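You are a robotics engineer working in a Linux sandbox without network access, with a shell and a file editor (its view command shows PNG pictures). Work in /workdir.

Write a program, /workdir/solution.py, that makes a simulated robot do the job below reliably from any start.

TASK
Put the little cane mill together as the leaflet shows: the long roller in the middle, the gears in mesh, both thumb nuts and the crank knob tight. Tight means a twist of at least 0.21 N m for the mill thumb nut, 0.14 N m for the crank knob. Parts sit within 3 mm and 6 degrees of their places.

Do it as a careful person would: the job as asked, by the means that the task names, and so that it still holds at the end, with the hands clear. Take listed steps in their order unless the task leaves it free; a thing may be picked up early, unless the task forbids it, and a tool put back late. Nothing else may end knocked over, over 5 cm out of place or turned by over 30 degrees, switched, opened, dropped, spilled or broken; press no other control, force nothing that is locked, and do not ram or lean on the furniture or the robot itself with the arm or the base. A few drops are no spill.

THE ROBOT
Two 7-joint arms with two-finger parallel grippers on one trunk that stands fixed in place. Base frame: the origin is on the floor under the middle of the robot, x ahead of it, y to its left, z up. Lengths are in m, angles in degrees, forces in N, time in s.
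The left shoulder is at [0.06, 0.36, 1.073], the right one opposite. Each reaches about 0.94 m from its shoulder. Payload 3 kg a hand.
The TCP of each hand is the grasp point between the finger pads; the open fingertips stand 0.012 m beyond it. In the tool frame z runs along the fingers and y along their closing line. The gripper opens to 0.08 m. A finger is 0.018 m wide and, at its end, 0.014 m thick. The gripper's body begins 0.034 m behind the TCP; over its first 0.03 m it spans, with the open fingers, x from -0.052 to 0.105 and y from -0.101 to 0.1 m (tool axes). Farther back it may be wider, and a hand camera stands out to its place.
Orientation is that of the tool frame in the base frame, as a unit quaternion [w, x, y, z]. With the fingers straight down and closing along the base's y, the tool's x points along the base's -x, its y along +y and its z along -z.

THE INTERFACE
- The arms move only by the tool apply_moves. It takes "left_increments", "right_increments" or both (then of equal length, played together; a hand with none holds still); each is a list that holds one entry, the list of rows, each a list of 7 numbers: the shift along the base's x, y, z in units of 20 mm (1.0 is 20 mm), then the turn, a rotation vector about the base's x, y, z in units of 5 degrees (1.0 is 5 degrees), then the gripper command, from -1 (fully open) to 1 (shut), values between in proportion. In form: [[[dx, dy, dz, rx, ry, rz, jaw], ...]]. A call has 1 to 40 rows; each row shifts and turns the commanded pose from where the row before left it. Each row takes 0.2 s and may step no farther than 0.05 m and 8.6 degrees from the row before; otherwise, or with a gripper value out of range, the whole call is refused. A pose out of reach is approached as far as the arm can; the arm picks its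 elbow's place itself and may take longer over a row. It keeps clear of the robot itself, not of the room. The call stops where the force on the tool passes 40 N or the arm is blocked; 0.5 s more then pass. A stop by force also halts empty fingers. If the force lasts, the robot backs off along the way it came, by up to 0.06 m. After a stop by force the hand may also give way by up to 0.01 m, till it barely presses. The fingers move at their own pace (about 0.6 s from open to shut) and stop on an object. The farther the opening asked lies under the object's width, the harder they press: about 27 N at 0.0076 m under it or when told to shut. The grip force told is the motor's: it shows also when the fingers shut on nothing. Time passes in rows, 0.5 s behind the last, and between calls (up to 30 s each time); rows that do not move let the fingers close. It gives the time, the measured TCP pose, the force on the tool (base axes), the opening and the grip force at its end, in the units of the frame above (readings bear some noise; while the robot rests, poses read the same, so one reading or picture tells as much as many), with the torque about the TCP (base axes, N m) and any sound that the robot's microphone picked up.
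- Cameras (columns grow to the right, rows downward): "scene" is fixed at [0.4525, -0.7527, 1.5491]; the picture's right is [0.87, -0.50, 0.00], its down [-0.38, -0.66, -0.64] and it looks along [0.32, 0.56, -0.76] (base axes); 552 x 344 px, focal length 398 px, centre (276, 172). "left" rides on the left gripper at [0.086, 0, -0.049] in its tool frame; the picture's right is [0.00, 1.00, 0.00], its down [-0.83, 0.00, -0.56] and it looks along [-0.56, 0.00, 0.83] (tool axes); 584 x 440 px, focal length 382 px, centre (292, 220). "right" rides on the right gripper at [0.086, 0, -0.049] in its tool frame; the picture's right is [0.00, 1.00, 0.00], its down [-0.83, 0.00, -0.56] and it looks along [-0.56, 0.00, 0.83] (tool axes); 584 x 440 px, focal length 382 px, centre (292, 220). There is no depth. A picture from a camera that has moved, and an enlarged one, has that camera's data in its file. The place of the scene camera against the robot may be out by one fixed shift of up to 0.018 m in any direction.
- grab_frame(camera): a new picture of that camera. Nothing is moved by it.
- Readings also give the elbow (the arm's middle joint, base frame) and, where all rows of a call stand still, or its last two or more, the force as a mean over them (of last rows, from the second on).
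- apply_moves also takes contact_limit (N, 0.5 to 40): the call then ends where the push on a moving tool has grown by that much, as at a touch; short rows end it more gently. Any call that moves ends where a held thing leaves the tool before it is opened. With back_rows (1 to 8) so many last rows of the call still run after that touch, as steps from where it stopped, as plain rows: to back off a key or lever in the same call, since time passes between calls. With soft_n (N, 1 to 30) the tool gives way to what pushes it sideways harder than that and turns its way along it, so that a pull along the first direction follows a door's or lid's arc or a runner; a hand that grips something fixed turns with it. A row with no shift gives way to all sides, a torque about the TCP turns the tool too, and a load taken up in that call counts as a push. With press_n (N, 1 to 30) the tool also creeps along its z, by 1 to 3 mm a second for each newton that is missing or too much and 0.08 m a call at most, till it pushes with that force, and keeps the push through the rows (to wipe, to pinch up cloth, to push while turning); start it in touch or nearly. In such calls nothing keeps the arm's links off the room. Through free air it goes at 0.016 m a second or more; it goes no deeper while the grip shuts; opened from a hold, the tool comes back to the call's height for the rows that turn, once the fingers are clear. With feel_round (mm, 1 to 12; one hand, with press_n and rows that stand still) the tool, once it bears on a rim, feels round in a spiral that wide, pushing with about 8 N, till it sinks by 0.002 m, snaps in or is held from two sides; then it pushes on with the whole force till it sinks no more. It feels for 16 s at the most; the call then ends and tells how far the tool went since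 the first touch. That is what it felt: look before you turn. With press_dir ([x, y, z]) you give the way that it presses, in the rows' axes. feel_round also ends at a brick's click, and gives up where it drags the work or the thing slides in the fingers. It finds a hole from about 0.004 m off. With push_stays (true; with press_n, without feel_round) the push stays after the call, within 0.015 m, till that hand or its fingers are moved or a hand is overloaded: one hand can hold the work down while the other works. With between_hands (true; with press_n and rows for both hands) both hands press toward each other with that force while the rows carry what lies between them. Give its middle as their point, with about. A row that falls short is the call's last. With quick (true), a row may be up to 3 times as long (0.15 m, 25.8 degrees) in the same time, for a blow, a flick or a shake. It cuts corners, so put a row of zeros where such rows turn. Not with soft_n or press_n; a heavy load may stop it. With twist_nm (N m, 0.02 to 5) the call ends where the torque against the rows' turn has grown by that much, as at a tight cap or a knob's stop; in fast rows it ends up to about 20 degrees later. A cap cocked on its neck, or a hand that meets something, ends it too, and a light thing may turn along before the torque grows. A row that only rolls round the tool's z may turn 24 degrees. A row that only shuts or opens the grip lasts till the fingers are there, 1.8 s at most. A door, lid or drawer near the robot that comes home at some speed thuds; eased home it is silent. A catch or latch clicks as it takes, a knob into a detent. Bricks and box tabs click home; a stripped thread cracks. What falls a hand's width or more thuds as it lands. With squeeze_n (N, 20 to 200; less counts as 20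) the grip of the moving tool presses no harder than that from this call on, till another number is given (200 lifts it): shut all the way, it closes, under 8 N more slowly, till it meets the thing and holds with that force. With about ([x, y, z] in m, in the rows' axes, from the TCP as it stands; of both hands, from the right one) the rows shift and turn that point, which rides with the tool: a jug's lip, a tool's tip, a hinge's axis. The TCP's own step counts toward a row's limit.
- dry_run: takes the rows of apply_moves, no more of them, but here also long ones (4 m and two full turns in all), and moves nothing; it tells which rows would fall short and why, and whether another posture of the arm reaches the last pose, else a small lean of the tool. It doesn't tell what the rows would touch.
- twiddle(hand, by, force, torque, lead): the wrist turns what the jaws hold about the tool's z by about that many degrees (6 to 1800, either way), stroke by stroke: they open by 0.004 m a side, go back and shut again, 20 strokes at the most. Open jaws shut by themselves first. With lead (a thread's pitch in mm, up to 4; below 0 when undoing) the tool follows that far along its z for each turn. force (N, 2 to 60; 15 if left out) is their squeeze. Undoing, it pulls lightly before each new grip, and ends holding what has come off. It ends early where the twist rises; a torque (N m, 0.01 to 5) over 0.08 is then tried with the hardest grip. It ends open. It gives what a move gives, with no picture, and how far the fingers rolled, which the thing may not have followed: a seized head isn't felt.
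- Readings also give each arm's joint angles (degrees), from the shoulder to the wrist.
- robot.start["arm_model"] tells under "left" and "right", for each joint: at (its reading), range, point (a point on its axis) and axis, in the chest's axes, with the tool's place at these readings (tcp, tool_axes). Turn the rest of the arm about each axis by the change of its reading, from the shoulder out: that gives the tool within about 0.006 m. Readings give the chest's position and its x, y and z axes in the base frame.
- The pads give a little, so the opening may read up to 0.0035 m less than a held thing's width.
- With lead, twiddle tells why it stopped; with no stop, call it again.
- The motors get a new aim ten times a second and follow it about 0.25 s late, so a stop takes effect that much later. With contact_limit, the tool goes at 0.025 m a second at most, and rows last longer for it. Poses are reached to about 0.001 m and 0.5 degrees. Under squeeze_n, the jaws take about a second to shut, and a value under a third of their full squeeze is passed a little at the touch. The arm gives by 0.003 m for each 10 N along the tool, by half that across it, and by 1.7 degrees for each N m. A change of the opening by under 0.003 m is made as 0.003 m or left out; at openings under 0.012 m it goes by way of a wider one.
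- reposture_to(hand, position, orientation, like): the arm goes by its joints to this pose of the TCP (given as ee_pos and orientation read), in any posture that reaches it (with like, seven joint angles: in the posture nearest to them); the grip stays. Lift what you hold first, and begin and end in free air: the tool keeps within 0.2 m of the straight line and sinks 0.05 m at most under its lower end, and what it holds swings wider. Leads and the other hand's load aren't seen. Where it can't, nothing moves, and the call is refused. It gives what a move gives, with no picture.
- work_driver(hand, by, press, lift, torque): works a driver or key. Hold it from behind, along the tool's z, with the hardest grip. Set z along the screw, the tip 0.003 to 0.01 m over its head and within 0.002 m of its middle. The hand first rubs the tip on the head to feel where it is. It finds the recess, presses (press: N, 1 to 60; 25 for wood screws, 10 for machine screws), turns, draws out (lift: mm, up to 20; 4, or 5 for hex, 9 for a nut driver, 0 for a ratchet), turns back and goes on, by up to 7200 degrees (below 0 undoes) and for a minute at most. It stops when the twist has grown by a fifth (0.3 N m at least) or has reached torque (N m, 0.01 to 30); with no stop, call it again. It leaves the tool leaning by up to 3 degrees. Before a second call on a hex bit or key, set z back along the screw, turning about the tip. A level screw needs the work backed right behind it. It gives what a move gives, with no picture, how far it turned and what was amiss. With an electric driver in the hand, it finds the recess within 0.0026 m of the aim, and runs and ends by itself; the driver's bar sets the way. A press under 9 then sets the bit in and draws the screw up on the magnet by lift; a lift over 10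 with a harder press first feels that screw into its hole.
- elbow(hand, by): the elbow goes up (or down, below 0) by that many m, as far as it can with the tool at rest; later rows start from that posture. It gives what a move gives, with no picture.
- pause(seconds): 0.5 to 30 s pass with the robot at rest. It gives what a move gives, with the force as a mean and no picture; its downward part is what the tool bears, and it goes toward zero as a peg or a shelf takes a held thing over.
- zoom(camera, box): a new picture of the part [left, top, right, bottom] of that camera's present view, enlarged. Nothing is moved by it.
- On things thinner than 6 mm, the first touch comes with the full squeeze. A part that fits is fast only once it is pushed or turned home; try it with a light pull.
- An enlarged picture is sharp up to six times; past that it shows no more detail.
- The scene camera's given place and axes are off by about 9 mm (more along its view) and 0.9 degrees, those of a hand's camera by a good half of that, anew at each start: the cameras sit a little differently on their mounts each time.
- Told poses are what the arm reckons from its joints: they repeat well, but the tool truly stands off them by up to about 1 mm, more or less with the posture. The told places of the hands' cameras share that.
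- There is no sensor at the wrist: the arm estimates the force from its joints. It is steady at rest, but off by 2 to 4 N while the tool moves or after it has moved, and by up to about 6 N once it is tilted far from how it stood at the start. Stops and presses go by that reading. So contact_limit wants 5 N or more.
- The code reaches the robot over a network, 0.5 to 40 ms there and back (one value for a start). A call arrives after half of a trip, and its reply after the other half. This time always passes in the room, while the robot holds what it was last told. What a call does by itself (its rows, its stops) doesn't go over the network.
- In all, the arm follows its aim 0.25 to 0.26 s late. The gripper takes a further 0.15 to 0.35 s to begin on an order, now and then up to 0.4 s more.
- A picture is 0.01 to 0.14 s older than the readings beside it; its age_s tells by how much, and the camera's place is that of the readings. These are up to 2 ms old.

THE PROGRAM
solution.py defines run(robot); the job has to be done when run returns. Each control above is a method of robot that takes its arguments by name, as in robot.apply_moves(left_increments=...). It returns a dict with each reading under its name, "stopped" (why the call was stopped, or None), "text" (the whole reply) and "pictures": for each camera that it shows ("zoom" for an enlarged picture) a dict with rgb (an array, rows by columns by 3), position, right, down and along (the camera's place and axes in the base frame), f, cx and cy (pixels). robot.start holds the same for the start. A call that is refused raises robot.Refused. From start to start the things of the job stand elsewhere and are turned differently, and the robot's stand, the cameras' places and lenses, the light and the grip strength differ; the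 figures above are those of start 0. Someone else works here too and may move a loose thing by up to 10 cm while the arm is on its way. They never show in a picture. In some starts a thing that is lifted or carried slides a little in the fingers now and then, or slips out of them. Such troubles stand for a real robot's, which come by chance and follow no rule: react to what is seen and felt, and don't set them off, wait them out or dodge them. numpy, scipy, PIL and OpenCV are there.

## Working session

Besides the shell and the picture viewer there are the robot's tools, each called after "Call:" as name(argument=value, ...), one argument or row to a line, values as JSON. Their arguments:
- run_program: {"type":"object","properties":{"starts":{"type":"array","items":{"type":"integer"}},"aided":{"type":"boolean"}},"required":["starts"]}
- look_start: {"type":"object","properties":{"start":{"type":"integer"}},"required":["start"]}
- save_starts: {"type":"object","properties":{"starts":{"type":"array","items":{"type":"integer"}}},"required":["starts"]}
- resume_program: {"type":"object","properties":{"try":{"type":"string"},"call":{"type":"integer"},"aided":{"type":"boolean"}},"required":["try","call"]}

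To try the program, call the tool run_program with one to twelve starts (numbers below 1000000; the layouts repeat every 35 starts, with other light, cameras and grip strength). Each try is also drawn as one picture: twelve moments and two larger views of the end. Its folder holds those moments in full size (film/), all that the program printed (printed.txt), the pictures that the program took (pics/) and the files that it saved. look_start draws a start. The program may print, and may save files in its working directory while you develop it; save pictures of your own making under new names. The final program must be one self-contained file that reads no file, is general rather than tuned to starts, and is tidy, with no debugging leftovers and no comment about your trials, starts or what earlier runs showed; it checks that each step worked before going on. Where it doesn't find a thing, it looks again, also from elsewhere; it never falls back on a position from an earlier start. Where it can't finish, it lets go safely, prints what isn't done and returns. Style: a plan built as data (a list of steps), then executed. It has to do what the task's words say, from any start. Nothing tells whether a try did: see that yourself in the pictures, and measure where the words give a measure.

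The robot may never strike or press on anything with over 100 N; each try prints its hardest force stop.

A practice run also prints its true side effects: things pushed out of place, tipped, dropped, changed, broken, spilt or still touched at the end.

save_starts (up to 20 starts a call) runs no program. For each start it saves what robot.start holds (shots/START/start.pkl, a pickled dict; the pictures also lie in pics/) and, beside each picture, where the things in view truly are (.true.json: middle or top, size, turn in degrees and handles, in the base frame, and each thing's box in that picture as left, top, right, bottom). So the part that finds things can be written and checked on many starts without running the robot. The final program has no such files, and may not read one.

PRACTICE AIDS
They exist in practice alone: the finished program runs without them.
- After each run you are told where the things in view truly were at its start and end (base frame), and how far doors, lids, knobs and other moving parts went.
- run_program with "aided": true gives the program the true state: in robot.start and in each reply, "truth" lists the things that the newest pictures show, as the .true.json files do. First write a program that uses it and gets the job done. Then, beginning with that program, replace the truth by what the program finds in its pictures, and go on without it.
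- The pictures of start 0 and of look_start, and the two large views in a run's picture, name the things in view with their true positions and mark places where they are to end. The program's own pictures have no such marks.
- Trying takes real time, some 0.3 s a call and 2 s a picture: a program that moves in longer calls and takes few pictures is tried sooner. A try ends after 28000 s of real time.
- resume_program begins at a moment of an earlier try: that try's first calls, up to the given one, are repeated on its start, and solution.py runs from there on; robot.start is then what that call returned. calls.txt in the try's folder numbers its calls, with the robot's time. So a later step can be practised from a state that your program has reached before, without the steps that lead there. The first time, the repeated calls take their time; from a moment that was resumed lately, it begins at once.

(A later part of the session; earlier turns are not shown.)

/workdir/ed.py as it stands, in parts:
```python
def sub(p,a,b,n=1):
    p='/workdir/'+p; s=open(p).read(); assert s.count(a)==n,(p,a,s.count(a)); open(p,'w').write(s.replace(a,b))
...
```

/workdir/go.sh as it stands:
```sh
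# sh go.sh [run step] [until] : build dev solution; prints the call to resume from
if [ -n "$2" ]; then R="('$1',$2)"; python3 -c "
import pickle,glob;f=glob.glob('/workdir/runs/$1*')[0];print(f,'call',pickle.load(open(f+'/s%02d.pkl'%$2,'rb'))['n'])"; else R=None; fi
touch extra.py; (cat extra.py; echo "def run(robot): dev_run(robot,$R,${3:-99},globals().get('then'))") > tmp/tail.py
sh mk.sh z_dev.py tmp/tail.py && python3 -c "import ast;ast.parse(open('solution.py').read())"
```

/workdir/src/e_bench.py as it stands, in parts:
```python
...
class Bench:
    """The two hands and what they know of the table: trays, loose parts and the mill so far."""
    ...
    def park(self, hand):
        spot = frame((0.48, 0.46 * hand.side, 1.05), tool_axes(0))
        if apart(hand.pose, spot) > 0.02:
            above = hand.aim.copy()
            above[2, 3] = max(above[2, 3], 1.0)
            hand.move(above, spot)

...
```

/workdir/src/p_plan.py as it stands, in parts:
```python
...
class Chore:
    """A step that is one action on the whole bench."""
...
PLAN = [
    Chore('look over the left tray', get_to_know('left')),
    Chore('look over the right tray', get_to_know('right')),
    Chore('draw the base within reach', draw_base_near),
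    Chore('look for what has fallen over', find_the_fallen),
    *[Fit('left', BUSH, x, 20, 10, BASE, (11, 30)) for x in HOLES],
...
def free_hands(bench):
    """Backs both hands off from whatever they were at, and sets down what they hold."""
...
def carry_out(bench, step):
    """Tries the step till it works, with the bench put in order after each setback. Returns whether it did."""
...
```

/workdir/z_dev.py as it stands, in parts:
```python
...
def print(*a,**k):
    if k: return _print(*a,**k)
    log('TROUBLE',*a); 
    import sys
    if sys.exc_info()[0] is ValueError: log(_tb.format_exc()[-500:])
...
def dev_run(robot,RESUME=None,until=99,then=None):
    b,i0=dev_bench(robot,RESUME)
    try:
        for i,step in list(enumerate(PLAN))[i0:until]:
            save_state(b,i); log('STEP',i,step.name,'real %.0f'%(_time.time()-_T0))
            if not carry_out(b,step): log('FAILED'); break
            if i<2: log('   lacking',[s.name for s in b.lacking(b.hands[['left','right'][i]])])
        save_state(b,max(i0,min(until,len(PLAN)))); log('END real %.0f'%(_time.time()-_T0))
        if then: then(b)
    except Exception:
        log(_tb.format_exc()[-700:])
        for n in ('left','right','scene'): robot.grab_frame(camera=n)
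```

```bash
cd /workdir; cat src/c_vision.py
```

```text
# ---------------------------------------------------------------- seeing

TONE = 0.23  # the power of light in which contrast counts alike in sun and shade
CONVINCING = 0.6  # the share of a part's edges that a picture has to show


def edge_field(tone, blur, mask=1):
    """Thin edges as doubled-angle vectors, spread by blur px; a clean edge has length 1."""
    dx, dy = (cv2.Sobel(tone, cv2.CV_32F, *order) / 8 for order in ((1, 0), (0, 1)))
    channel = (dx * dx + dy * dy).argmax(2)[..., None]
    dx, dy = (np.take_along_axis(d, channel, 2)[..., 0] for d in (dx, dy))
    size = np.hypot(dx, dy) + 1e-9
    floor = max(2.2 * float(np.median(size)), 0.004)
    thin = cv2.Canny((dx * 2e4).astype(np.int16), (dy * 2e4).astype(np.int16),
                     floor * 2e4, floor * 3e4, L2gradient=True) > 0
    weight = mask * thin / (size + floor) / size
    vectors = np.dstack([(dx * dx - dy * dy) * weight, 2 * dx * dy * weight])
    return cv2.GaussianBlur(vectors, (0, 0), blur) * (blur * 2.5)


def doubled(tangents):
    """The doubled-angle vectors of the normals to these image tangents."""
    x, y = tangents[..., 0], tangents[..., 1]
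    return np.stack([y * y - x * x, -2 * x * y], -1)


def sample(image, pixels, border=cv2.BORDER_CONSTANT):
    pixels = (pixels - 0.5).astype(np.float32)
    return cv2.remap(image, pixels[..., 0], pixels[..., 1], cv2.INTER_LINEAR, borderMode=border)


def has_hue(rgb, hue, saturation=0.25):
    hsv = cv2.cvtColor(np.asarray(rgb, np.float32) / 255, cv2.COLOR_RGB2HSV)
    return ((hsv[..., 0] - hue[0]) % 360 < hue[1] - hue[0]) & (hsv[..., 1] > saturation) & (hsv[..., 2] > 0.06)


class View:
    """A picture with its camera; mount is the camera's true pose in its told frame, blockers stand in its way."""

    def __init__(self, picture, mount=np.eye(4), blockers=()):
        self.rgb, self.blockers = np.ascontiguousarray(picture['rgb']), blockers
        left, _, right = np.linalg.svd(np.array([picture['right'], picture['down'], picture['along']]).T)
        self.told = frame(picture['position'], left @ right)
        self.pose = self.told @ mount
        self.f, self.centre = picture['f'], np.array([picture['cx'], picture['cy']])
        self.size = np.array(self.rgb.shape[1::-1])
        self.light = cv2.GaussianBlur((self.rgb.astype(np.float32) / 255) ** 2.2, (0, 0), 0.9)
        self.tone = self.light ** TONE
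        self.grain = float(np.median(np.linalg.norm(self.tone[2:] - self.tone[:-2], axis=2))) / 2

    @property
    def eye(self):
        return self.pose[:3, 3]

    def project(self, points):
        local = (points - self.eye) @ self.pose[:3, :3]
        return self.centre + self.f * local[..., :2] / np.maximum(local[..., 2:], 1e-3)

    def on_level(self, pixels, z):
        rays = np.insert((pixels - self.centre) / self.f, 2, 1.0, axis=-1) @ self.pose[:3, :3].T
        return self.eye + rays * (z - self.eye[2]) / rays[..., 2:]

    def shows(self, points, margin=3):
        pixels = self.project(points)
        return ((pixels > margin) & (pixels < self.size - margin)).all(-1)

    def unhidden(self, points, things):
        """Which points neither these things nor the blockers hide."""
        free = np.ones(len(points), bool)
        for thing in [*things, *self.blockers]:
            back = inverse(thing.pose)
            free[free] = ~thing.shape.hides(apply(back, points[free]), apply(back, self.eye))
        return free

    def clearly_shows(self, points, others=(), margin=15):
        return bool(self.shows(points, margin).all() and self.unhidden(points, others).all())

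    def scale(self, points):
        """Pixels per metre at these points."""
        return self.f / float(np.median((points - self.eye) @ self.pose[:3, 2]))

    def facing(self, point):
        """A frame at the point whose z runs along the line of sight."""
        ray = unit(point - self.eye)
        across = unit(np.cross(ray, self.pose[:3, 1]))
        return frame(point, np.column_stack([across, np.cross(ray, across), ray]))

    def trace(self, edges):
        """Image points and image tangents of edges."""
        pixels = self.project(edges[..., :3])
        return pixels, unit(self.project(edges[..., :3] + 1e-4 * edges[..., 3:]) - pixels)

    def visible(self, things, others=()):
        """The things' edges that lie in the picture and that neither they nor the others hide."""
        edges = np.vstack([carried(t.pose, t.shape.outline(apply(inverse(t.pose), self.eye))) for t in things])
        edges = edges[self.shows(edges[:, :3])]
        return edges[self.unhidden(edges[:, :3], [*things, *others])]

    def crossings(self, edges, window):
        """The picture's edges across each model edge: pixels, normals, offsets and strengths."""
        pixels, tangents = self.trace(edges)
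        normals = tangents[:, ::-1] * [1, -1]
        steps = np.arange(-np.ceil(window) - 1.5, np.ceil(window) + 1.6, 0.5)
        across = pixels[:, None] + steps[:, None] * normals[:, None]
        profile = np.mean([sample(self.light, across + k * tangents[:, None], cv2.BORDER_REPLICATE) for k in (-1.2, 0, 1.2)], 0)
        profile *= TONE * (profile.mean(1, keepdims=True) + 0.002) ** (TONE - 1)
        slope = np.linalg.norm(profile[:, 3:] - profile[:, :-3], axis=2) / 1.5
        before, here, after = slope[:, :-2], slope[:, 1:-1], slope[:, 2:]
        offsets = steps[2:-3] + 0.25 + 0.25 * (before - after) / np.minimum(before - 2 * here + after, -1e-9)
        peaks = (here >= before) & (here > after) & (here > max(0.004, 2 * self.grain))
        return pixels, normals, np.where(peaks, offsets, 0), peaks * here / (here + 0.02)

    def bears_out(self, edges):
        """Which of these edges the picture has."""
        tolerance = max(1.1, 0.27 * MM * self.scale(edges[:, :3]))
        _, _, offsets, strengths = self.crossings(edges, 1.7 * tolerance)
        return ((np.abs(offsets) < tolerance) & (strengths > 0.28)).any(1)

    def evidence(self, thing, others):
        """The share of the part's edges that the picture has, and their number; edges that run alike count less."""
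        edges = self.visible([thing], others)
        if len(edges) < max(15, 0.45 * len(self.visible([thing]))) or not self.coloured(thing):
            return 0.0, 0.0
        directions = doubled(self.trace(edges)[1])
        weights = 1 - directions @ directions.mean(0)
        return weights @ self.bears_out(edges) / max(weights.sum(), 0.35 * len(edges)), weights.sum()

    def coloured(self, thing):
        """Whether the picture has the part's colour where the part would be."""
        if thing.shape.hue is None:
            return True
        points = apply(thing.pose, thing.shape.skin[:, :3])
        points = points[self.shows(points)]
        return len(points) > 0 and has_hue(sample(self.rgb, self.project(points)[None]), thing.shape.hue, 0.12).mean() > 0.45


def carried(pose, edges):
    return np.hstack([apply(pose, edges[:, :3]), edges[:, 3:] @ pose[:3, :3].T])


def nudges(pivot, steps):
    """Rigid motions from rows of (shift, rotation vector) in the pivot's frame."""
    steps = np.atleast_2d(steps)
    local = np.tile(np.eye(4), (len(steps), 1, 1))
    local[:, :3, :3], local[:, :3, 3] = Rotation.from_rotvec(steps[:, 3:]).as_matrix(), steps[:, :3]
    return pivot @ local @ inverse(pivot)


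def in_si(six):
    """Three lengths in mm and three angles in degrees, as m and radians."""
    return np.array(six, float) * ([MM] * 3 + [np.pi / 180] * 3)


def sweep(view, edges, pivot, span, grain):
    """The step on a grid within +-span that lays the edges best on the picture's."""
    def traced(steps):
        moves = nudges(pivot, steps)
        turned = (edges.reshape(-1, 3) @ moves[:, :3, :3].transpose(0, 2, 1)).reshape(len(moves), -1, 6)
        turned[..., :3] += moves[:, None, :3, 3]
        return view.trace(turned)

    edges = edges[::1 + len(edges) // 200]
    grain *= view.scale(edges[:, :3])
    pixels, tangents = traced(np.vstack([np.zeros(6), 0.1 * np.diag(span)]))
    across = ((pixels[1:] - pixels[0]) * tangents[0, :, ::-1] * [1, -1]).sum(2)
    reaches = 10 * np.percentile(np.abs(across), 85, axis=1)
    while np.prod(2 * np.round(reaches / grain) + 1) > 15000:
        grain *= 1.1
    steps = np.array(list(itertools.product(*[np.linspace(-s, s, 2 * count + 1) if count else [0.0]
                                              for s, count in zip(span, np.round(reaches / grain).astype(int))])))
    pixels, tangents = traced(steps)
    scores = (sample(edge_field(view.tone, max(1.0, 0.6 * grain)), pixels) * doubled(tangents)).sum(2).mean(1)
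    scores -= 0.02 * ((steps / np.maximum(span, 1e-9)) ** 2).sum(1)
    return steps[scores.argmax()]


def pick_crossings(offsets, strengths, expected, spread):
    """For each model edge the picture's edge that suits best: its offset and its weight."""
    worth = strengths * np.exp(-0.5 * ((offsets - expected[:, None]) / spread) ** 2)
    best = worth.argmax(1)[:, None]
    return np.take_along_axis(offsets, best, 1)[:, 0], np.take_along_axis(worth, best, 1)[:, 0]


def fit(view, things, pivot, slack, span=(0,) * 6, others=(), grain=0.6, earlier=()):
    """Moves the things as one body till their edges lie on the picture's, and on those of any earlier views.

    slack is how far the body may be expected to be off and span how far it is searched for, both as
    three shifts (mm) and three turns (degrees) in the pivot's frame. Returns the motion and the share
    of the edges that were found.
    """
    def edges_after(one, step):
        motion = nudges(pivot, step)[0]
        edges = one.visible([Thing(t.shape, motion @ t.pose) for t in things], others)
        return carried(inverse(motion), edges)

    def pixels_at(one, edges, steps):
        moves = nudges(pivot, steps)
        return one.project(edges[:, :3] @ moves[:, :3, :3].transpose(0, 2, 1) + moves[:, None, :3, 3])

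    step, slack = np.zeros(6), np.maximum(in_si(slack), 1e-7)
    edges = edges_after(view, step)
    if any(span) and len(edges) >= 15:
        step = sweep(view, edges, pivot, in_si(span), grain * MM)
    for in_pixels, in_mm in ((1.5, 0.6), (1.0, 0.3), (0.7, 0.13)):
        probes = []
        for one in (*earlier, view):
            edges = edges_after(one, step)
            if len(edges) < 15:
                return np.eye(4), 0.0
            spread = max(in_pixels, in_mm * MM * one.scale(edges[:, :3]))
            probes.append((one, edges, spread, one.crossings(carried(nudges(pivot, step)[0], edges), 3 * spread)))
        for _ in range(6):
            stiffness, pull = np.eye(6), -step / slack
            for one, edges, spread, (start, normals, offsets, strengths) in probes:
                places = ((pixels_at(one, edges, np.vstack([step, step + 1e-6 * np.eye(6)])) - start) * normals).sum(2)
                seen, weights = pick_crossings(offsets, strengths, places[0], spread)
                slopes = (places[1:] - places[0]).T / 1e-6 * slack
                weights = weights / spread ** 2 * min(1.0, 150 / len(edges))
                stiffness += slopes.T @ (slopes * weights[:, None])
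                pull += slopes.T @ (weights * (seen - places[0]))
            step = step + slack * np.linalg.solve(stiffness, pull)
    motion = nudges(pivot, step)[0]
    return motion, float(view.bears_out(carried(motion, edges)).mean())


def settle(view, thing, slack, span=(0,) * 6, others=(), grain=0.6):
    """fit for one part, about the middle of its top: the part as seen and the share of edges found."""
    pivot = thing.pose @ frame(thing.shape.height * UP)
    motion, share = fit(view, [thing], pivot, slack, span, others, grain)
    return Thing(thing.shape, motion @ thing.pose), share


def settle_turned(view, thing, slack, others, spacing):
    """settle for a part whose turn about its axis is not known."""
    seeds = [Thing(thing.shape, thing.pose @ flat(0, 0, 0, yaw)) for yaw in np.arange(0, thing.shape.period, spacing)]
    return max((settle(view, seed, slack, (1.5, 1.5, 0, 0, 0, spacing / 2), others, 0.4) for seed in seeds),
               key=lambda pair: pair[1])


def candidates(view, shape, level, most=8, cell=0.8 * MM):
    """Poses at which the picture, seen from above, resembles the top of a part standing at that level."""
    z = level + shape.height
    corners = view.size * np.array([(i, j) for i in np.linspace(0, 1, 9) for j in np.linspace(0, 1, 9)])
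    ground = view.on_level(corners, z)
    ground = ground[view.shows(ground, -1) & (np.linalg.norm(ground - view.eye, axis=1) < 2.6 * (view.eye[2] - z))]
    if len(ground) < 4:
        return []
    cell = max(cell, shape.radius / 60)
    low, high = ground[:, :2].min(0), ground[:, :2].max(0)
    xs, ys = np.meshgrid(np.arange(low[0], high[0], cell), np.arange(low[1], high[1], cell))
    points = np.dstack([xs, ys, 0 * xs + z])
    vectors = edge_field(sample(view.tone, view.project(points), cv2.BORDER_REPLICATE), 1.1)
    vectors *= view.shows(points)[..., None]
    half = int(shape.radius / cell) + 2
    yaws = [0.0] if shape.round_top else np.arange(0, shape.period, np.degrees(2.2 * cell / shape.radius))
    best, best_yaw = np.full(xs.shape, -1.0, np.float32), np.zeros(xs.shape)
    for yaw in yaws:
        edges = carried(flat(0, 0, 0, yaw), shape.top)
        stencil = np.zeros((2 * half + 1, 2 * half + 1, 2), np.float32)
        column, row = np.round(edges[:, :2] / cell + half).astype(int).T
        np.add.at(stencil, (row, column), doubled(edges[:, 3:5]) / len(edges))
        score = sum(cv2.filter2D(vectors[..., k], -1, stencil[..., k], borderType=cv2.BORDER_CONSTANT) for k in (0, 1))
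        best_yaw[score > best] = yaw
        best = np.maximum(best, score)
    found = []
    for _ in range(4 * most):
        spot = np.unravel_index(best.argmax(), best.shape)
        if best[spot] < 0.2 or len(found) == most:
            break
        thing = Thing(shape, flat(xs[spot], ys[spot], level, best_yaw[spot]))
        if view.coloured(thing):
            found.append((thing, float(best[spot])))
        best[np.hypot(xs - xs[spot], ys - ys[spot]) < 0.012] = -1
    return found


def stances(shape):
    """For each way in which the part can lie, its poses at all yaws, with its middle over the origin."""
    for pitch, roll in shape.rests:
        pose = frame(rotation=turn('y', pitch) @ turn('z', roll))
        hull = apply(pose, shape.hull)
        pose = shifted(pose, -np.array([*apply(pose, shape.middle)[:2], hull[:, 2].min()]))
        period = 360 if pitch % 180 else shape.period or 1
        spacing = np.degrees(0.0035 / np.ptp(hull[:, :2], axis=0).max() * 2)
        yield [flat(0, 0, 0, yaw) @ pose for yaw in np.arange(0, period, spacing)]


def strays(view, shape, spots, known, tile):
    """Poses near these spots, lying any way, at which edges that no known thing explains resemble the part."""
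    unexplained = np.ones(view.rgb.shape[:2], np.uint8)
    for pixel in view.project(view.visible(known)[:, :3]).astype(int) if known else ():
        cv2.circle(unexplained, pixel.tolist(), 2, 0, -1)
    vectors = edge_field(view.tone, 1.5, unexplained)
    steps = np.arange(-tile / 2, tile / 2, 0.002)
    shifts = np.array(list(itertools.product(steps, steps, [0])))
    if shape.hue:
        tinted = cv2.erode(has_hue(view.rgb, shape.hue, 0.15).astype(np.uint8), np.ones((5, 5)))
        reach = 1 + 2 * np.linalg.norm(shape.skin[:, :3] - shape.middle, axis=1).min() / tile
        spots = [spot for spot in spots if sample(tinted, view.project(spot + reach * shifts)[None]).any()]
    found = []
    for poses, spot in itertools.product(list(stances(shape)), spots):
        slides = view.project(spot + shifts) - view.project(spot)
        best = (0.0, None)
        for pose in poses:
            pose = shifted(pose, spot)
            eye = apply(inverse(pose), view.eye)
            edges = shape.outline(eye)
            edges = edges[::1 + len(edges) // 130]
            pixels, tangents = view.trace(carried(pose, edges[~shape.hides(edges[:, :3], eye)]))
            stencil = doubled(tangents) - doubled(tangents).mean(0)
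            scores = np.einsum('ijk,jk->i', sample(vectors, pixels + slides[:, None]), stencil) / len(pixels)
            best = max(best, (scores.max(), Thing(shape, shifted(pose, shifts[scores.argmax()]))), key=first)
        if best[0] > 0.08 and view.coloured(best[1]):
            found.append(best)
    return [thing for _, thing in sorted(found, key=first, reverse=True)]


def settle_freely(view, thing, others, reach=1.0, earlier=()):
    """settle for a part that may lean any way and lie at any level; with earlier views, along the first one's line of sight."""
    share = 0.0
    for scale in (reach, 0.3 * reach):
        pivot = (*earlier, view)[0].facing(thing.middle)
        angle = min(25.0, np.degrees(0.008 / np.linalg.norm(np.ptp(thing.shape.hull, axis=0)) * 2))
        span = scale * np.array([2.5, 2.5, 18, angle, angle, angle / 2])
        motion, share = fit(view, [thing], pivot, (3, 3, 8, 8, 8, 8), span, others, 0.7 * scale + 0.2, earlier)
        thing = Thing(thing.shape, motion @ thing.pose)
    return thing, share


def separation(one, other):
    return float(np.linalg.norm(one.middle - other.middle))


def overlap(one, other):
    """Whether two parts would take up the same room."""
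    return cKDTree(one.hull).query(other.hull, distance_upper_bound=0.004)[0].min() < 0.004 and \
        apart(one.pose, other.pose) < 0.8 * max(one.shape.radius, other.shape.radius) + 0.004


def adjust_mount(views, things, steady):
    """The camera's mount and the parts' poses that suit all these pictures best, and the misfit in px.

    The first views, steady in number, differ by the last joint alone; for the others the arm may stand a little off.
    """
    sightings = []
    for (number, view), (index, thing) in itertools.product(enumerate(views), enumerate(things)):
        if view.shows(thing.top).mean() > 0.6:
            seen, share = settle(view, thing, (6, 6, 4, 1, 1, 2), (11, 11, 0, 0, 0, 0))
            if share > CONVINCING:
                edges = view.visible([seen])[::2]
                pixels, normals, offsets, strengths = view.crossings(edges, 2)
                offset, weight = pick_crossings(offsets, strengths, np.zeros(len(edges)), 1.0)
                sightings.append((number, index, apply(inverse(seen.pose), edges[:, :3]),
                                  pixels + offset[:, None] * normals, normals * np.sqrt(weight)[:, None]))
    wobbles = np.outer([0.1 if n < steady else 1 for n in range(len(views))], in_si((0.5,) * 3 + (0.15,) * 3))

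    def unpack(values):
        mount, arm, parts = np.split(values, [6, 6 + wobbles.size])
        mount = nudges(np.eye(4), mount * in_si((5, 5, 6, 0.5, 0.5, 0.5)))[0]
        for view, wobble in zip(views, nudges(np.eye(4), arm.reshape(-1, 6) * wobbles)):
            view.pose = view.told @ wobble @ mount
        return mount, [Thing(t.shape, t.pose @ flat(*own[:3] * 0.01, own[3] * 3))
                       for t, own in zip(things, parts.reshape(-1, 4))]

    def misfit(values):
        moved = unpack(values)[1]
        errors = [((views[number].project(apply(moved[index].pose, points)) - pixels) * normals).sum(1)
                  for number, index, points, pixels, normals in sightings]
        return np.concatenate([values, *[error / (1 + error ** 2) ** 0.25 for error in errors]])

    values = least_squares(misfit, np.zeros(6 + wobbles.size + 4 * len(things)), ftol=1e-4).x
    return *unpack(values), float(np.median(np.abs(misfit(values))))
```

```bash
cd /workdir; cat src/b_shapes.py
```

```text
# ---------------------------------------------------------------- the parts

def ring(radius, z, x=0.0):
    """Points and tangents along a level circle."""
    angles = np.linspace(0, 2 * np.pi, int(np.clip(5 * radius, 20, 72)), endpoint=False)
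    out = np.stack([np.cos(angles), np.sin(angles), 0 * angles], 1)
    return np.hstack([(radius * out + [x, 0, z]) * MM, np.cross(UP, out)])


def line(start, end, spacing=2.0):
    """Points and tangents along a straight edge."""
    start, end = np.array(start, float), np.array(end, float)
    count = max(2, int(np.linalg.norm(end - start) / spacing))
    points = start + (np.arange(count)[:, None] + 0.5) / count * (end - start)
    return np.hstack([points * MM, np.tile(unit(end - start), (count, 1))])


def loop(corners, z, spacing=2.0):
    return np.vstack([line((*a, z), (*b, z), spacing) for a, b in zip(corners, corners[1:] + corners[:1])])


def oblong(half_x, half_y, z, spacing=2.0):
    return loop([(half_x, half_y), (-half_x, half_y), (-half_x, -half_y), (half_x, -half_y)], z, spacing)


def square_end(low, high):
    """Edges of a roller's square with its chamfered end."""
    corners = list(itertools.product((-1, 1), repeat=2))
    return [oblong(4.9, 4.9, high, 0.7), oblong(3.4, 3.4, high + 2.5, 0.7),
            *[line((4.9 * i, 4.9 * j, low), (4.9 * i, 4.9 * j, high), 1.0) for i, j in corners]]


def teeth(z):
    flank = [(16.3, -2.95), (21.0, -2.2), (24.2, -1.1), (24.2, 1.1), (21.0, 2.2), (16.3, 2.95)]
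    return loop([tuple(turn('z', 30 * k)[:2, :2] @ p) for k in range(12) for p in flank], z)


@dataclass(eq=False)
class Shape:
    """A rigid part, with its origin under its axis.

    top: the level edges by which it is searched for; more: its other edges; under: those of its underside;
    drums: (x, radius, low, high); boxes: (low corner, high corner);
    period: the turn about its axis after which it looks the same (0 if round);
    hue: range of its top's hue in degrees (None for bare steel), sampled at the points in skin;
    rests: the ways in which it can lie, each as a pitch and, before that, a roll about its axis.
    """
    name: str
    top: list
    more: list = field(default_factory=list)
    under: list = field(default_factory=list)
    drums: list = field(default_factory=list)
    boxes: list = field(default_factory=list)
    period: float = 0
    hue: tuple = None
    skin: np.ndarray = None
    rests: tuple = ((0, 0), (90, 0), (180, 0))

    def __post_init__(self):
        self.top = np.vstack(self.top)
        self.height = self.top[0, 2]
        self.edges = np.vstack([self.top, *self.more])
        self.drums = np.reshape(self.drums, (-1, 4)) * MM
        self.boxes = np.reshape(self.boxes, (-1, 2, 3)) * MM
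        hull = [ring(r / MM, z / MM, x / MM)[::2, :3] for x, r, low, high in self.drums
                for z in np.linspace(low, high, 2 + int((high - low) / 0.008))]
        for low, high in self.boxes:
            grid = [np.linspace(a, b, 2 + int((b - a) / 0.008)) for a, b in zip(low, high)]
            hull.append(np.array(list(itertools.product(*grid))))
        self.hull = np.vstack(hull)
        self.middle = (self.hull.min(0) + self.hull.max(0)) / 2
        self.radius = np.linalg.norm(self.top[:, :2], axis=1).max()
        self.round_top = np.abs((self.top[:, :3] * self.top[:, 3:]).sum(1)).max() < 1e-6

    def outline(self, eye):
        """All edges, with the drums' sides as they show from the eye (in the part's frame)."""
        found = [self.edges, *(self.under if eye[2] < self.middle[2] else [])]
        for x, radius, low, high in self.drums:
            distance = np.hypot(eye[0] - x, eye[1])
            if distance > 1.5 * radius:
                for side in (-1, 1):
                    angle = np.arctan2(eye[1], eye[0] - x) + side * np.arccos(radius / distance)
                    foot = np.array([x + radius * np.cos(angle), radius * np.sin(angle), 0])
                    found.append(line((foot + low * UP) / MM, (foot + high * UP) / MM, 1.5))
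        return np.vstack(found)

    def hides(self, points, eye, give=0.25 * MM):
        """Which points lie behind this part, seen from the eye (all in the part's frame)."""
        rays = eye - points
        rays = np.where(np.abs(rays) < 1e-9, 1e-9, rays)
        hidden = np.zeros(len(points), bool)
        for x, radius, low, high in self.drums:
            ends = np.sort((np.array([[low + give], [high - give]]) - points[:, 2]) / rays[:, 2], axis=0)
            first, last = np.maximum(ends[0], 0), np.minimum(ends[1], 1)
            start = points[:, :2] - [x, 0]
            nearest = np.clip(-(start * rays[:, :2]).sum(1) / (rays[:, :2] ** 2).sum(1), first, last)
            miss = np.linalg.norm(start + nearest[:, None] * rays[:, :2], axis=1)
            hidden |= (first < last) & (miss < radius - give)
        for low, high in self.boxes:
            a, b = (low + give - points) / rays, (high - give - points) / rays
            hidden |= np.maximum(np.minimum(a, b).max(1), 0) < np.minimum(np.maximum(a, b).min(1), 1)
        return hidden


GREEN, BRASS, RED, WOOD, BLUE = (95, 175), (28, 72), (-25, 15), (10, 48), (190, 240)
PITCH, STUD = 42, 100
HOLES = (-PITCH, 0, PITCH)
BORES = [(10.6, x) for x in HOLES] + [(5.95, -STUD), (5.95, STUD)]

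BASE = Shape(
    'base', [oblong(66, 18, 30), *[ring(10.55, 30, x) for x in HOLES]],
    [oblong(119.4, 54.4, 17.6, 8), *[ring(3, 138, x) for x in (-STUD, STUD)]],
    drums=[(x, *size) for x in (-STUD, STUD) for size in ((5, 18, 118.5), (3.7, 119, 136))],
    boxes=[((-119.5, -54.5, 0), (119.5, 54.5, 17.5)), ((-66, -18, 18), (66, 18, 29.5)),
           ((-82, -55, 18), (82, -51, 24)), ((-82, 51, 18), (82, 55, 24))],
    period=180, hue=GREEN, skin=oblong(60, 14, 30, 8))
BASE_OUTLINE = Shape(
    'base', [oblong(119.4, 54.4, 17.6)], boxes=BASE.boxes / MM, period=180, hue=GREEN, skin=oblong(110, 45, 18, 12))
BUSH = Shape(
    'bush', [ring(12.5, 18), ring(8.25, 18)], [ring(13, 17.5), ring(13, 10), ring(7.25, 17)],
    [ring(9.4, 0), ring(7.5, 0)],
    drums=[(0, 13, 10, 17.2), (0, 9.8, 0.3, 10)], hue=BRASS, skin=ring(10.4, 18))
ROLLER_EDGES = [ring(20, 84.1), ring(7, 85), ring(7, 103.5), ring(20, 16)]
ROLLER_UNDERSIDE = [ring(19.2, 15.4), ring(7, 15.4), ring(5.7, 0.3)]
ROLLER_DRUMS = [(0, 20, 15.7, 84.2), (0, 19.4, 84.2, 85), (0, 7, 85, 103.5), (0, 7, 1, 15)]
SHORT_ROLLER = Shape(
    'short roller', [ring(19.2, 85)], ROLLER_EDGES + square_end(105, 120.2), ROLLER_UNDERSIDE,
    drums=ROLLER_DRUMS, boxes=[((-4.9, -4.9, 104), (4.9, 4.9, 120.2)), ((-3.5, -3.5, 120), (3.5, 3.5, 122.7))],
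    period=90, rests=((0, 0), (90, 0)))
LONG_ROLLER = Shape(
    'long roller', [ring(19.2, 85)], ROLLER_EDGES + square_end(105, 132.2) + [ring(2, 147.6)], ROLLER_UNDERSIDE,
    drums=ROLLER_DRUMS + [(0, 2.8, 135, 147.3)],
    boxes=[((-4.9, -4.9, 104), (4.9, 4.9, 132.2)), ((-3.5, -3.5, 132), (3.5, 3.5, 134.7))],
    period=90, rests=((0, 0), (90, 0)))
SPACER = Shape(
    'spacer', [ring(9.6, 92), ring(6.2, 92)], [ring(10, 91.6), ring(5.3, 91.1), ring(10, 0.4), ring(6.2, 0)],
    drums=[(0, 10, 0.4, 91.3)], rests=((0, 0), (90, 0)))
PLATE = Shape(
    'top plate', [oblong(115.7, 19.7, 10, 3), *[ring(radius, 10, x) for radius, x in BORES]],
    [oblong(115.9, 19.9, 0.2, 6)],
    boxes=[((-116, -20, 0.3), (116, 20, 9.5))], period=180, hue=GREEN, skin=oblong(110, 16, 10, 8),
    rests=((0, 0), (90, 90)))
NUT = Shape(
    'thumb nut', [ring(14.62, 14), ring(5.17, 14)], [ring(4.2, 13.1)], [ring(14.62, 2.5), ring(9, 0), ring(4.7, 0)],
    drums=[(0, 14.9, 3.2, 13.3), (0, 9, 0.1, 3.2)], hue=BRASS, skin=ring(10, 14))
GEAR = Shape(
    'gear', [teeth(14), oblong(5.15, 5.15, 14, 1)],
    boxes=[((-17, -17, 0), (17, 17, 13.5)), ((-24, -9, 0), (24, 9, 13.5)), ((-9, -24, 0), (9, 24, 13.5))],
    period=90, rests=((0, 0), (90, 15)))
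CRANK = Shape(
    'crank', [ring(11.7, 15), oblong(5.15, 5.15, 15, 1), *[line((13, y, 15), (66, y, 15)) for y in (-7.3, 7.3)]],
    [ring(8.5, 64.2, 74), ring(11.7, 0), oblong(5.15, 5.15, 0, 1), *[line((13, y, 7.3), (80, y, 7.3), 3) for y in (-7.9, 7.9)]],
    drums=[(0, 12, 0.3, 14.7), (74, 10.25, 25, 53)], boxes=[((11, -8, 7.3), (82.5, 8, 14.7)), ((68, -6, 15), (80, 6, 64))],
    period=360, hue=WOOD, skin=np.vstack([ring(4, z, 74) for z in (30, 50)]),
    rests=((0, 0), *itertools.product((55, 75, 95), (90, -90))))
KNOB = Shape(
    'crank knob', [ring(11, 17)], [ring(13.6, 14), ring(13.6, 0)], [ring(3.3, 0)],
    drums=[(0, 13.6, 0, 14), (0, 11.6, 14, 16)], hue=RED, skin=ring(7, 17))


@dataclass(eq=False)
class Thing:
    shape: Shape
    pose: np.ndarray

    @property
    def hull(self):
        return apply(self.pose, self.shape.hull)

    @property
    def middle(self):
        return apply(self.pose, self.shape.middle)

    @property
    def top(self):
        return apply(self.pose, self.shape.top[:, :3])
```

```bash
cd /workdir; cat ed.py; cat >> src/p_plan.py <<'EOF'


def withdraw(bench):
    free_hands(bench)
    for hand in bench.hands.values():
        bench.park(hand)


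def run(robot):
    bench = Bench(robot)
    to_do = list(PLAN)
    while to_do and carry_out(bench, to_do[0]):
        to_do.pop(0)
    last = Chore('take the hands clear', withdraw)
    if not carry_out(bench, last):
        to_do.append(last)
    print('Not done: ' + '; '.join(step.name for step in to_do) if to_do else 'The mill is put together.')
EOF
python3 - <<'EOF'
from ed import *
sub('z_dev.py',"        if then: then(b)\n","        if then: then(b)\n        elif until>=len(PLAN): carry_out(b,Chore('clear',withdraw))\n")
EOF
sh go.sh; cat src/f_tow.py | head -140 | tail -75
```

```text
def sub(p,a,b,n=1):
    p='/workdir/'+p; s=open(p).read(); assert s.count(a)==n,(p,a,s.count(a)); open(p,'w').write(s.replace(a,b))
def between(p,a,b,new):
    p='/workdir/'+p; s=open(p).read(); i=s.index(a); j=s.index(b,i) if b else len(s); open(p,'w').write(s[:i]+new+s[j:])
        costs, firsts = np.zeros(1), None
        for _ in range(3):
            reached = []
            for end in (-1, 1):
                source = np.repeat(np.arange(len(places)), 24)
                directions = np.tile(np.radians(np.arange(0, 360, 15)), len(places))
                now = places[source]
                studs = self.spots(now, np.array([[end * STUD * MM, 0]]))[:, 0]
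                reach = np.min([np.linalg.norm(studs - hand.shoulder[:2], axis=1) for hand in self.bench.hands.values()], 0)
                alive = reach < 0.87
                fees = costs[source] + 0.003 + 0.2 * np.maximum(reach - 0.795, 0)
                rates = 0.03 + 0.1 * np.maximum(-end * np.cos(directions - now[:, 2]), 0)
                for length in np.arange(0.01, 0.205, 0.01):
                    now, source, directions, fees, rates = (v[alive] for v in (now, source, directions, fees, rates))
                    now = towed(towed(now, end, directions, 0.005), end, directions, 0.005)
                    alive = self.room(now) >= least_room if len(now) else np.zeros(0, bool)
                    pulls = firsts[source] if firsts is not None else np.column_stack(
                        [np.full(len(now), end), length * np.cos(directions), length * np.sin(directions)])
                    reached.append(np.column_stack([now, fees + rates * length, pulls])[alive])
            reached = np.vstack(reached)
            if not len(reached):
                break
            totals = np.maximum(self.shortfall(reached[:, :3]), -0.008) + reached[:, 3] \
                + 0.5 * np.maximum(0.012 - self.room(reached[:, :3]), 0)
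            reached, totals = reached[totals.argsort()], np.sort(totals)
            if totals[0] < best:
                best, choice = totals[0], (int(reached[0, 4]), np.array([*reached[0, 5:], 0]))
            distinct = np.sort(np.unique(np.round(reached[:, :3] / (0.02, 0.02, 0.2)), axis=0, return_index=True)[1])[:120]
            places, costs, firsts = reached[distinct, :3], reached[distinct, 3], reached[distinct, 4:]
        return choice


def pull_stud(bench, end, shift):
    """Takes a stud by its smooth part and slides the base along the table."""
    def stud():
        return apply(bench.base, np.array([end * STUD, 0, 112]) * MM)

    def askew(axes):
        """How much of the pull the pads would have to carry by friction alone."""
        return abs(unit(shift) @ axes[:, 0])

    def cost(option):
        hand, axes = option
        poses = [frame(stud() + share * shift, axes) for share in (0, 1)]
        tight = max(0.02 - clearance(pose, 0.04, loose) for pose in poses)
        strain = max(hand.strain(pose) for pose in poses)
        return max(0.3 * strain, 20 * (strain - 0.9)) + 200 * max(tight, 0) + 2 * askew(axes) ** 2 + 3 * (1 + axes[2, 2])

    loose = np.vstack([thing.hull for thing in bench.loose])
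    hand, axes = min(((hand, tool_axes(yaw, tilt)) for hand in bench.hands.values() if not hand.held
                      for yaw in range(-120, 121, 10) for tilt in (0, 12, 24)), key=cost)
    if askew(axes) > 0.6:
        shift = unit(shift) * min(np.linalg.norm(shift), 0.04)
    hand.jaws(0.045)
    bench.travel(hand, frame(stud() + 0.07 * UP, axes))
    before = stud()
    if bench.refit(hand.look(), (5, 5, 0, 0, 0, 3)) < CONVINCING or np.linalg.norm(stud() - before) > 0.012:
        return
    hand.move(frame(stud() + 0.05 * UP, axes))
    if not hand.go(frame(stud(), axes), pace=0.005, contact_limit=10):
        hand.jaws(0)
        if hand.width > 0.005:
            hand.go(shifted(hand.aim, shift * (1 + 0.003 / np.linalg.norm(shift))), pace=0.004, contact_limit=26)
    hand.let_go(0.035)
    hand.rise(0.06)


def draw_base_near(bench):
    for _ in range(9):
        bench.find_base(bench.hands['right'])
        pull = Towing(bench).first_pull()
        if pull is None:
            return
        pull_stud(bench, *pull)
    raise Trouble('the base could not be drawn within reach')
```

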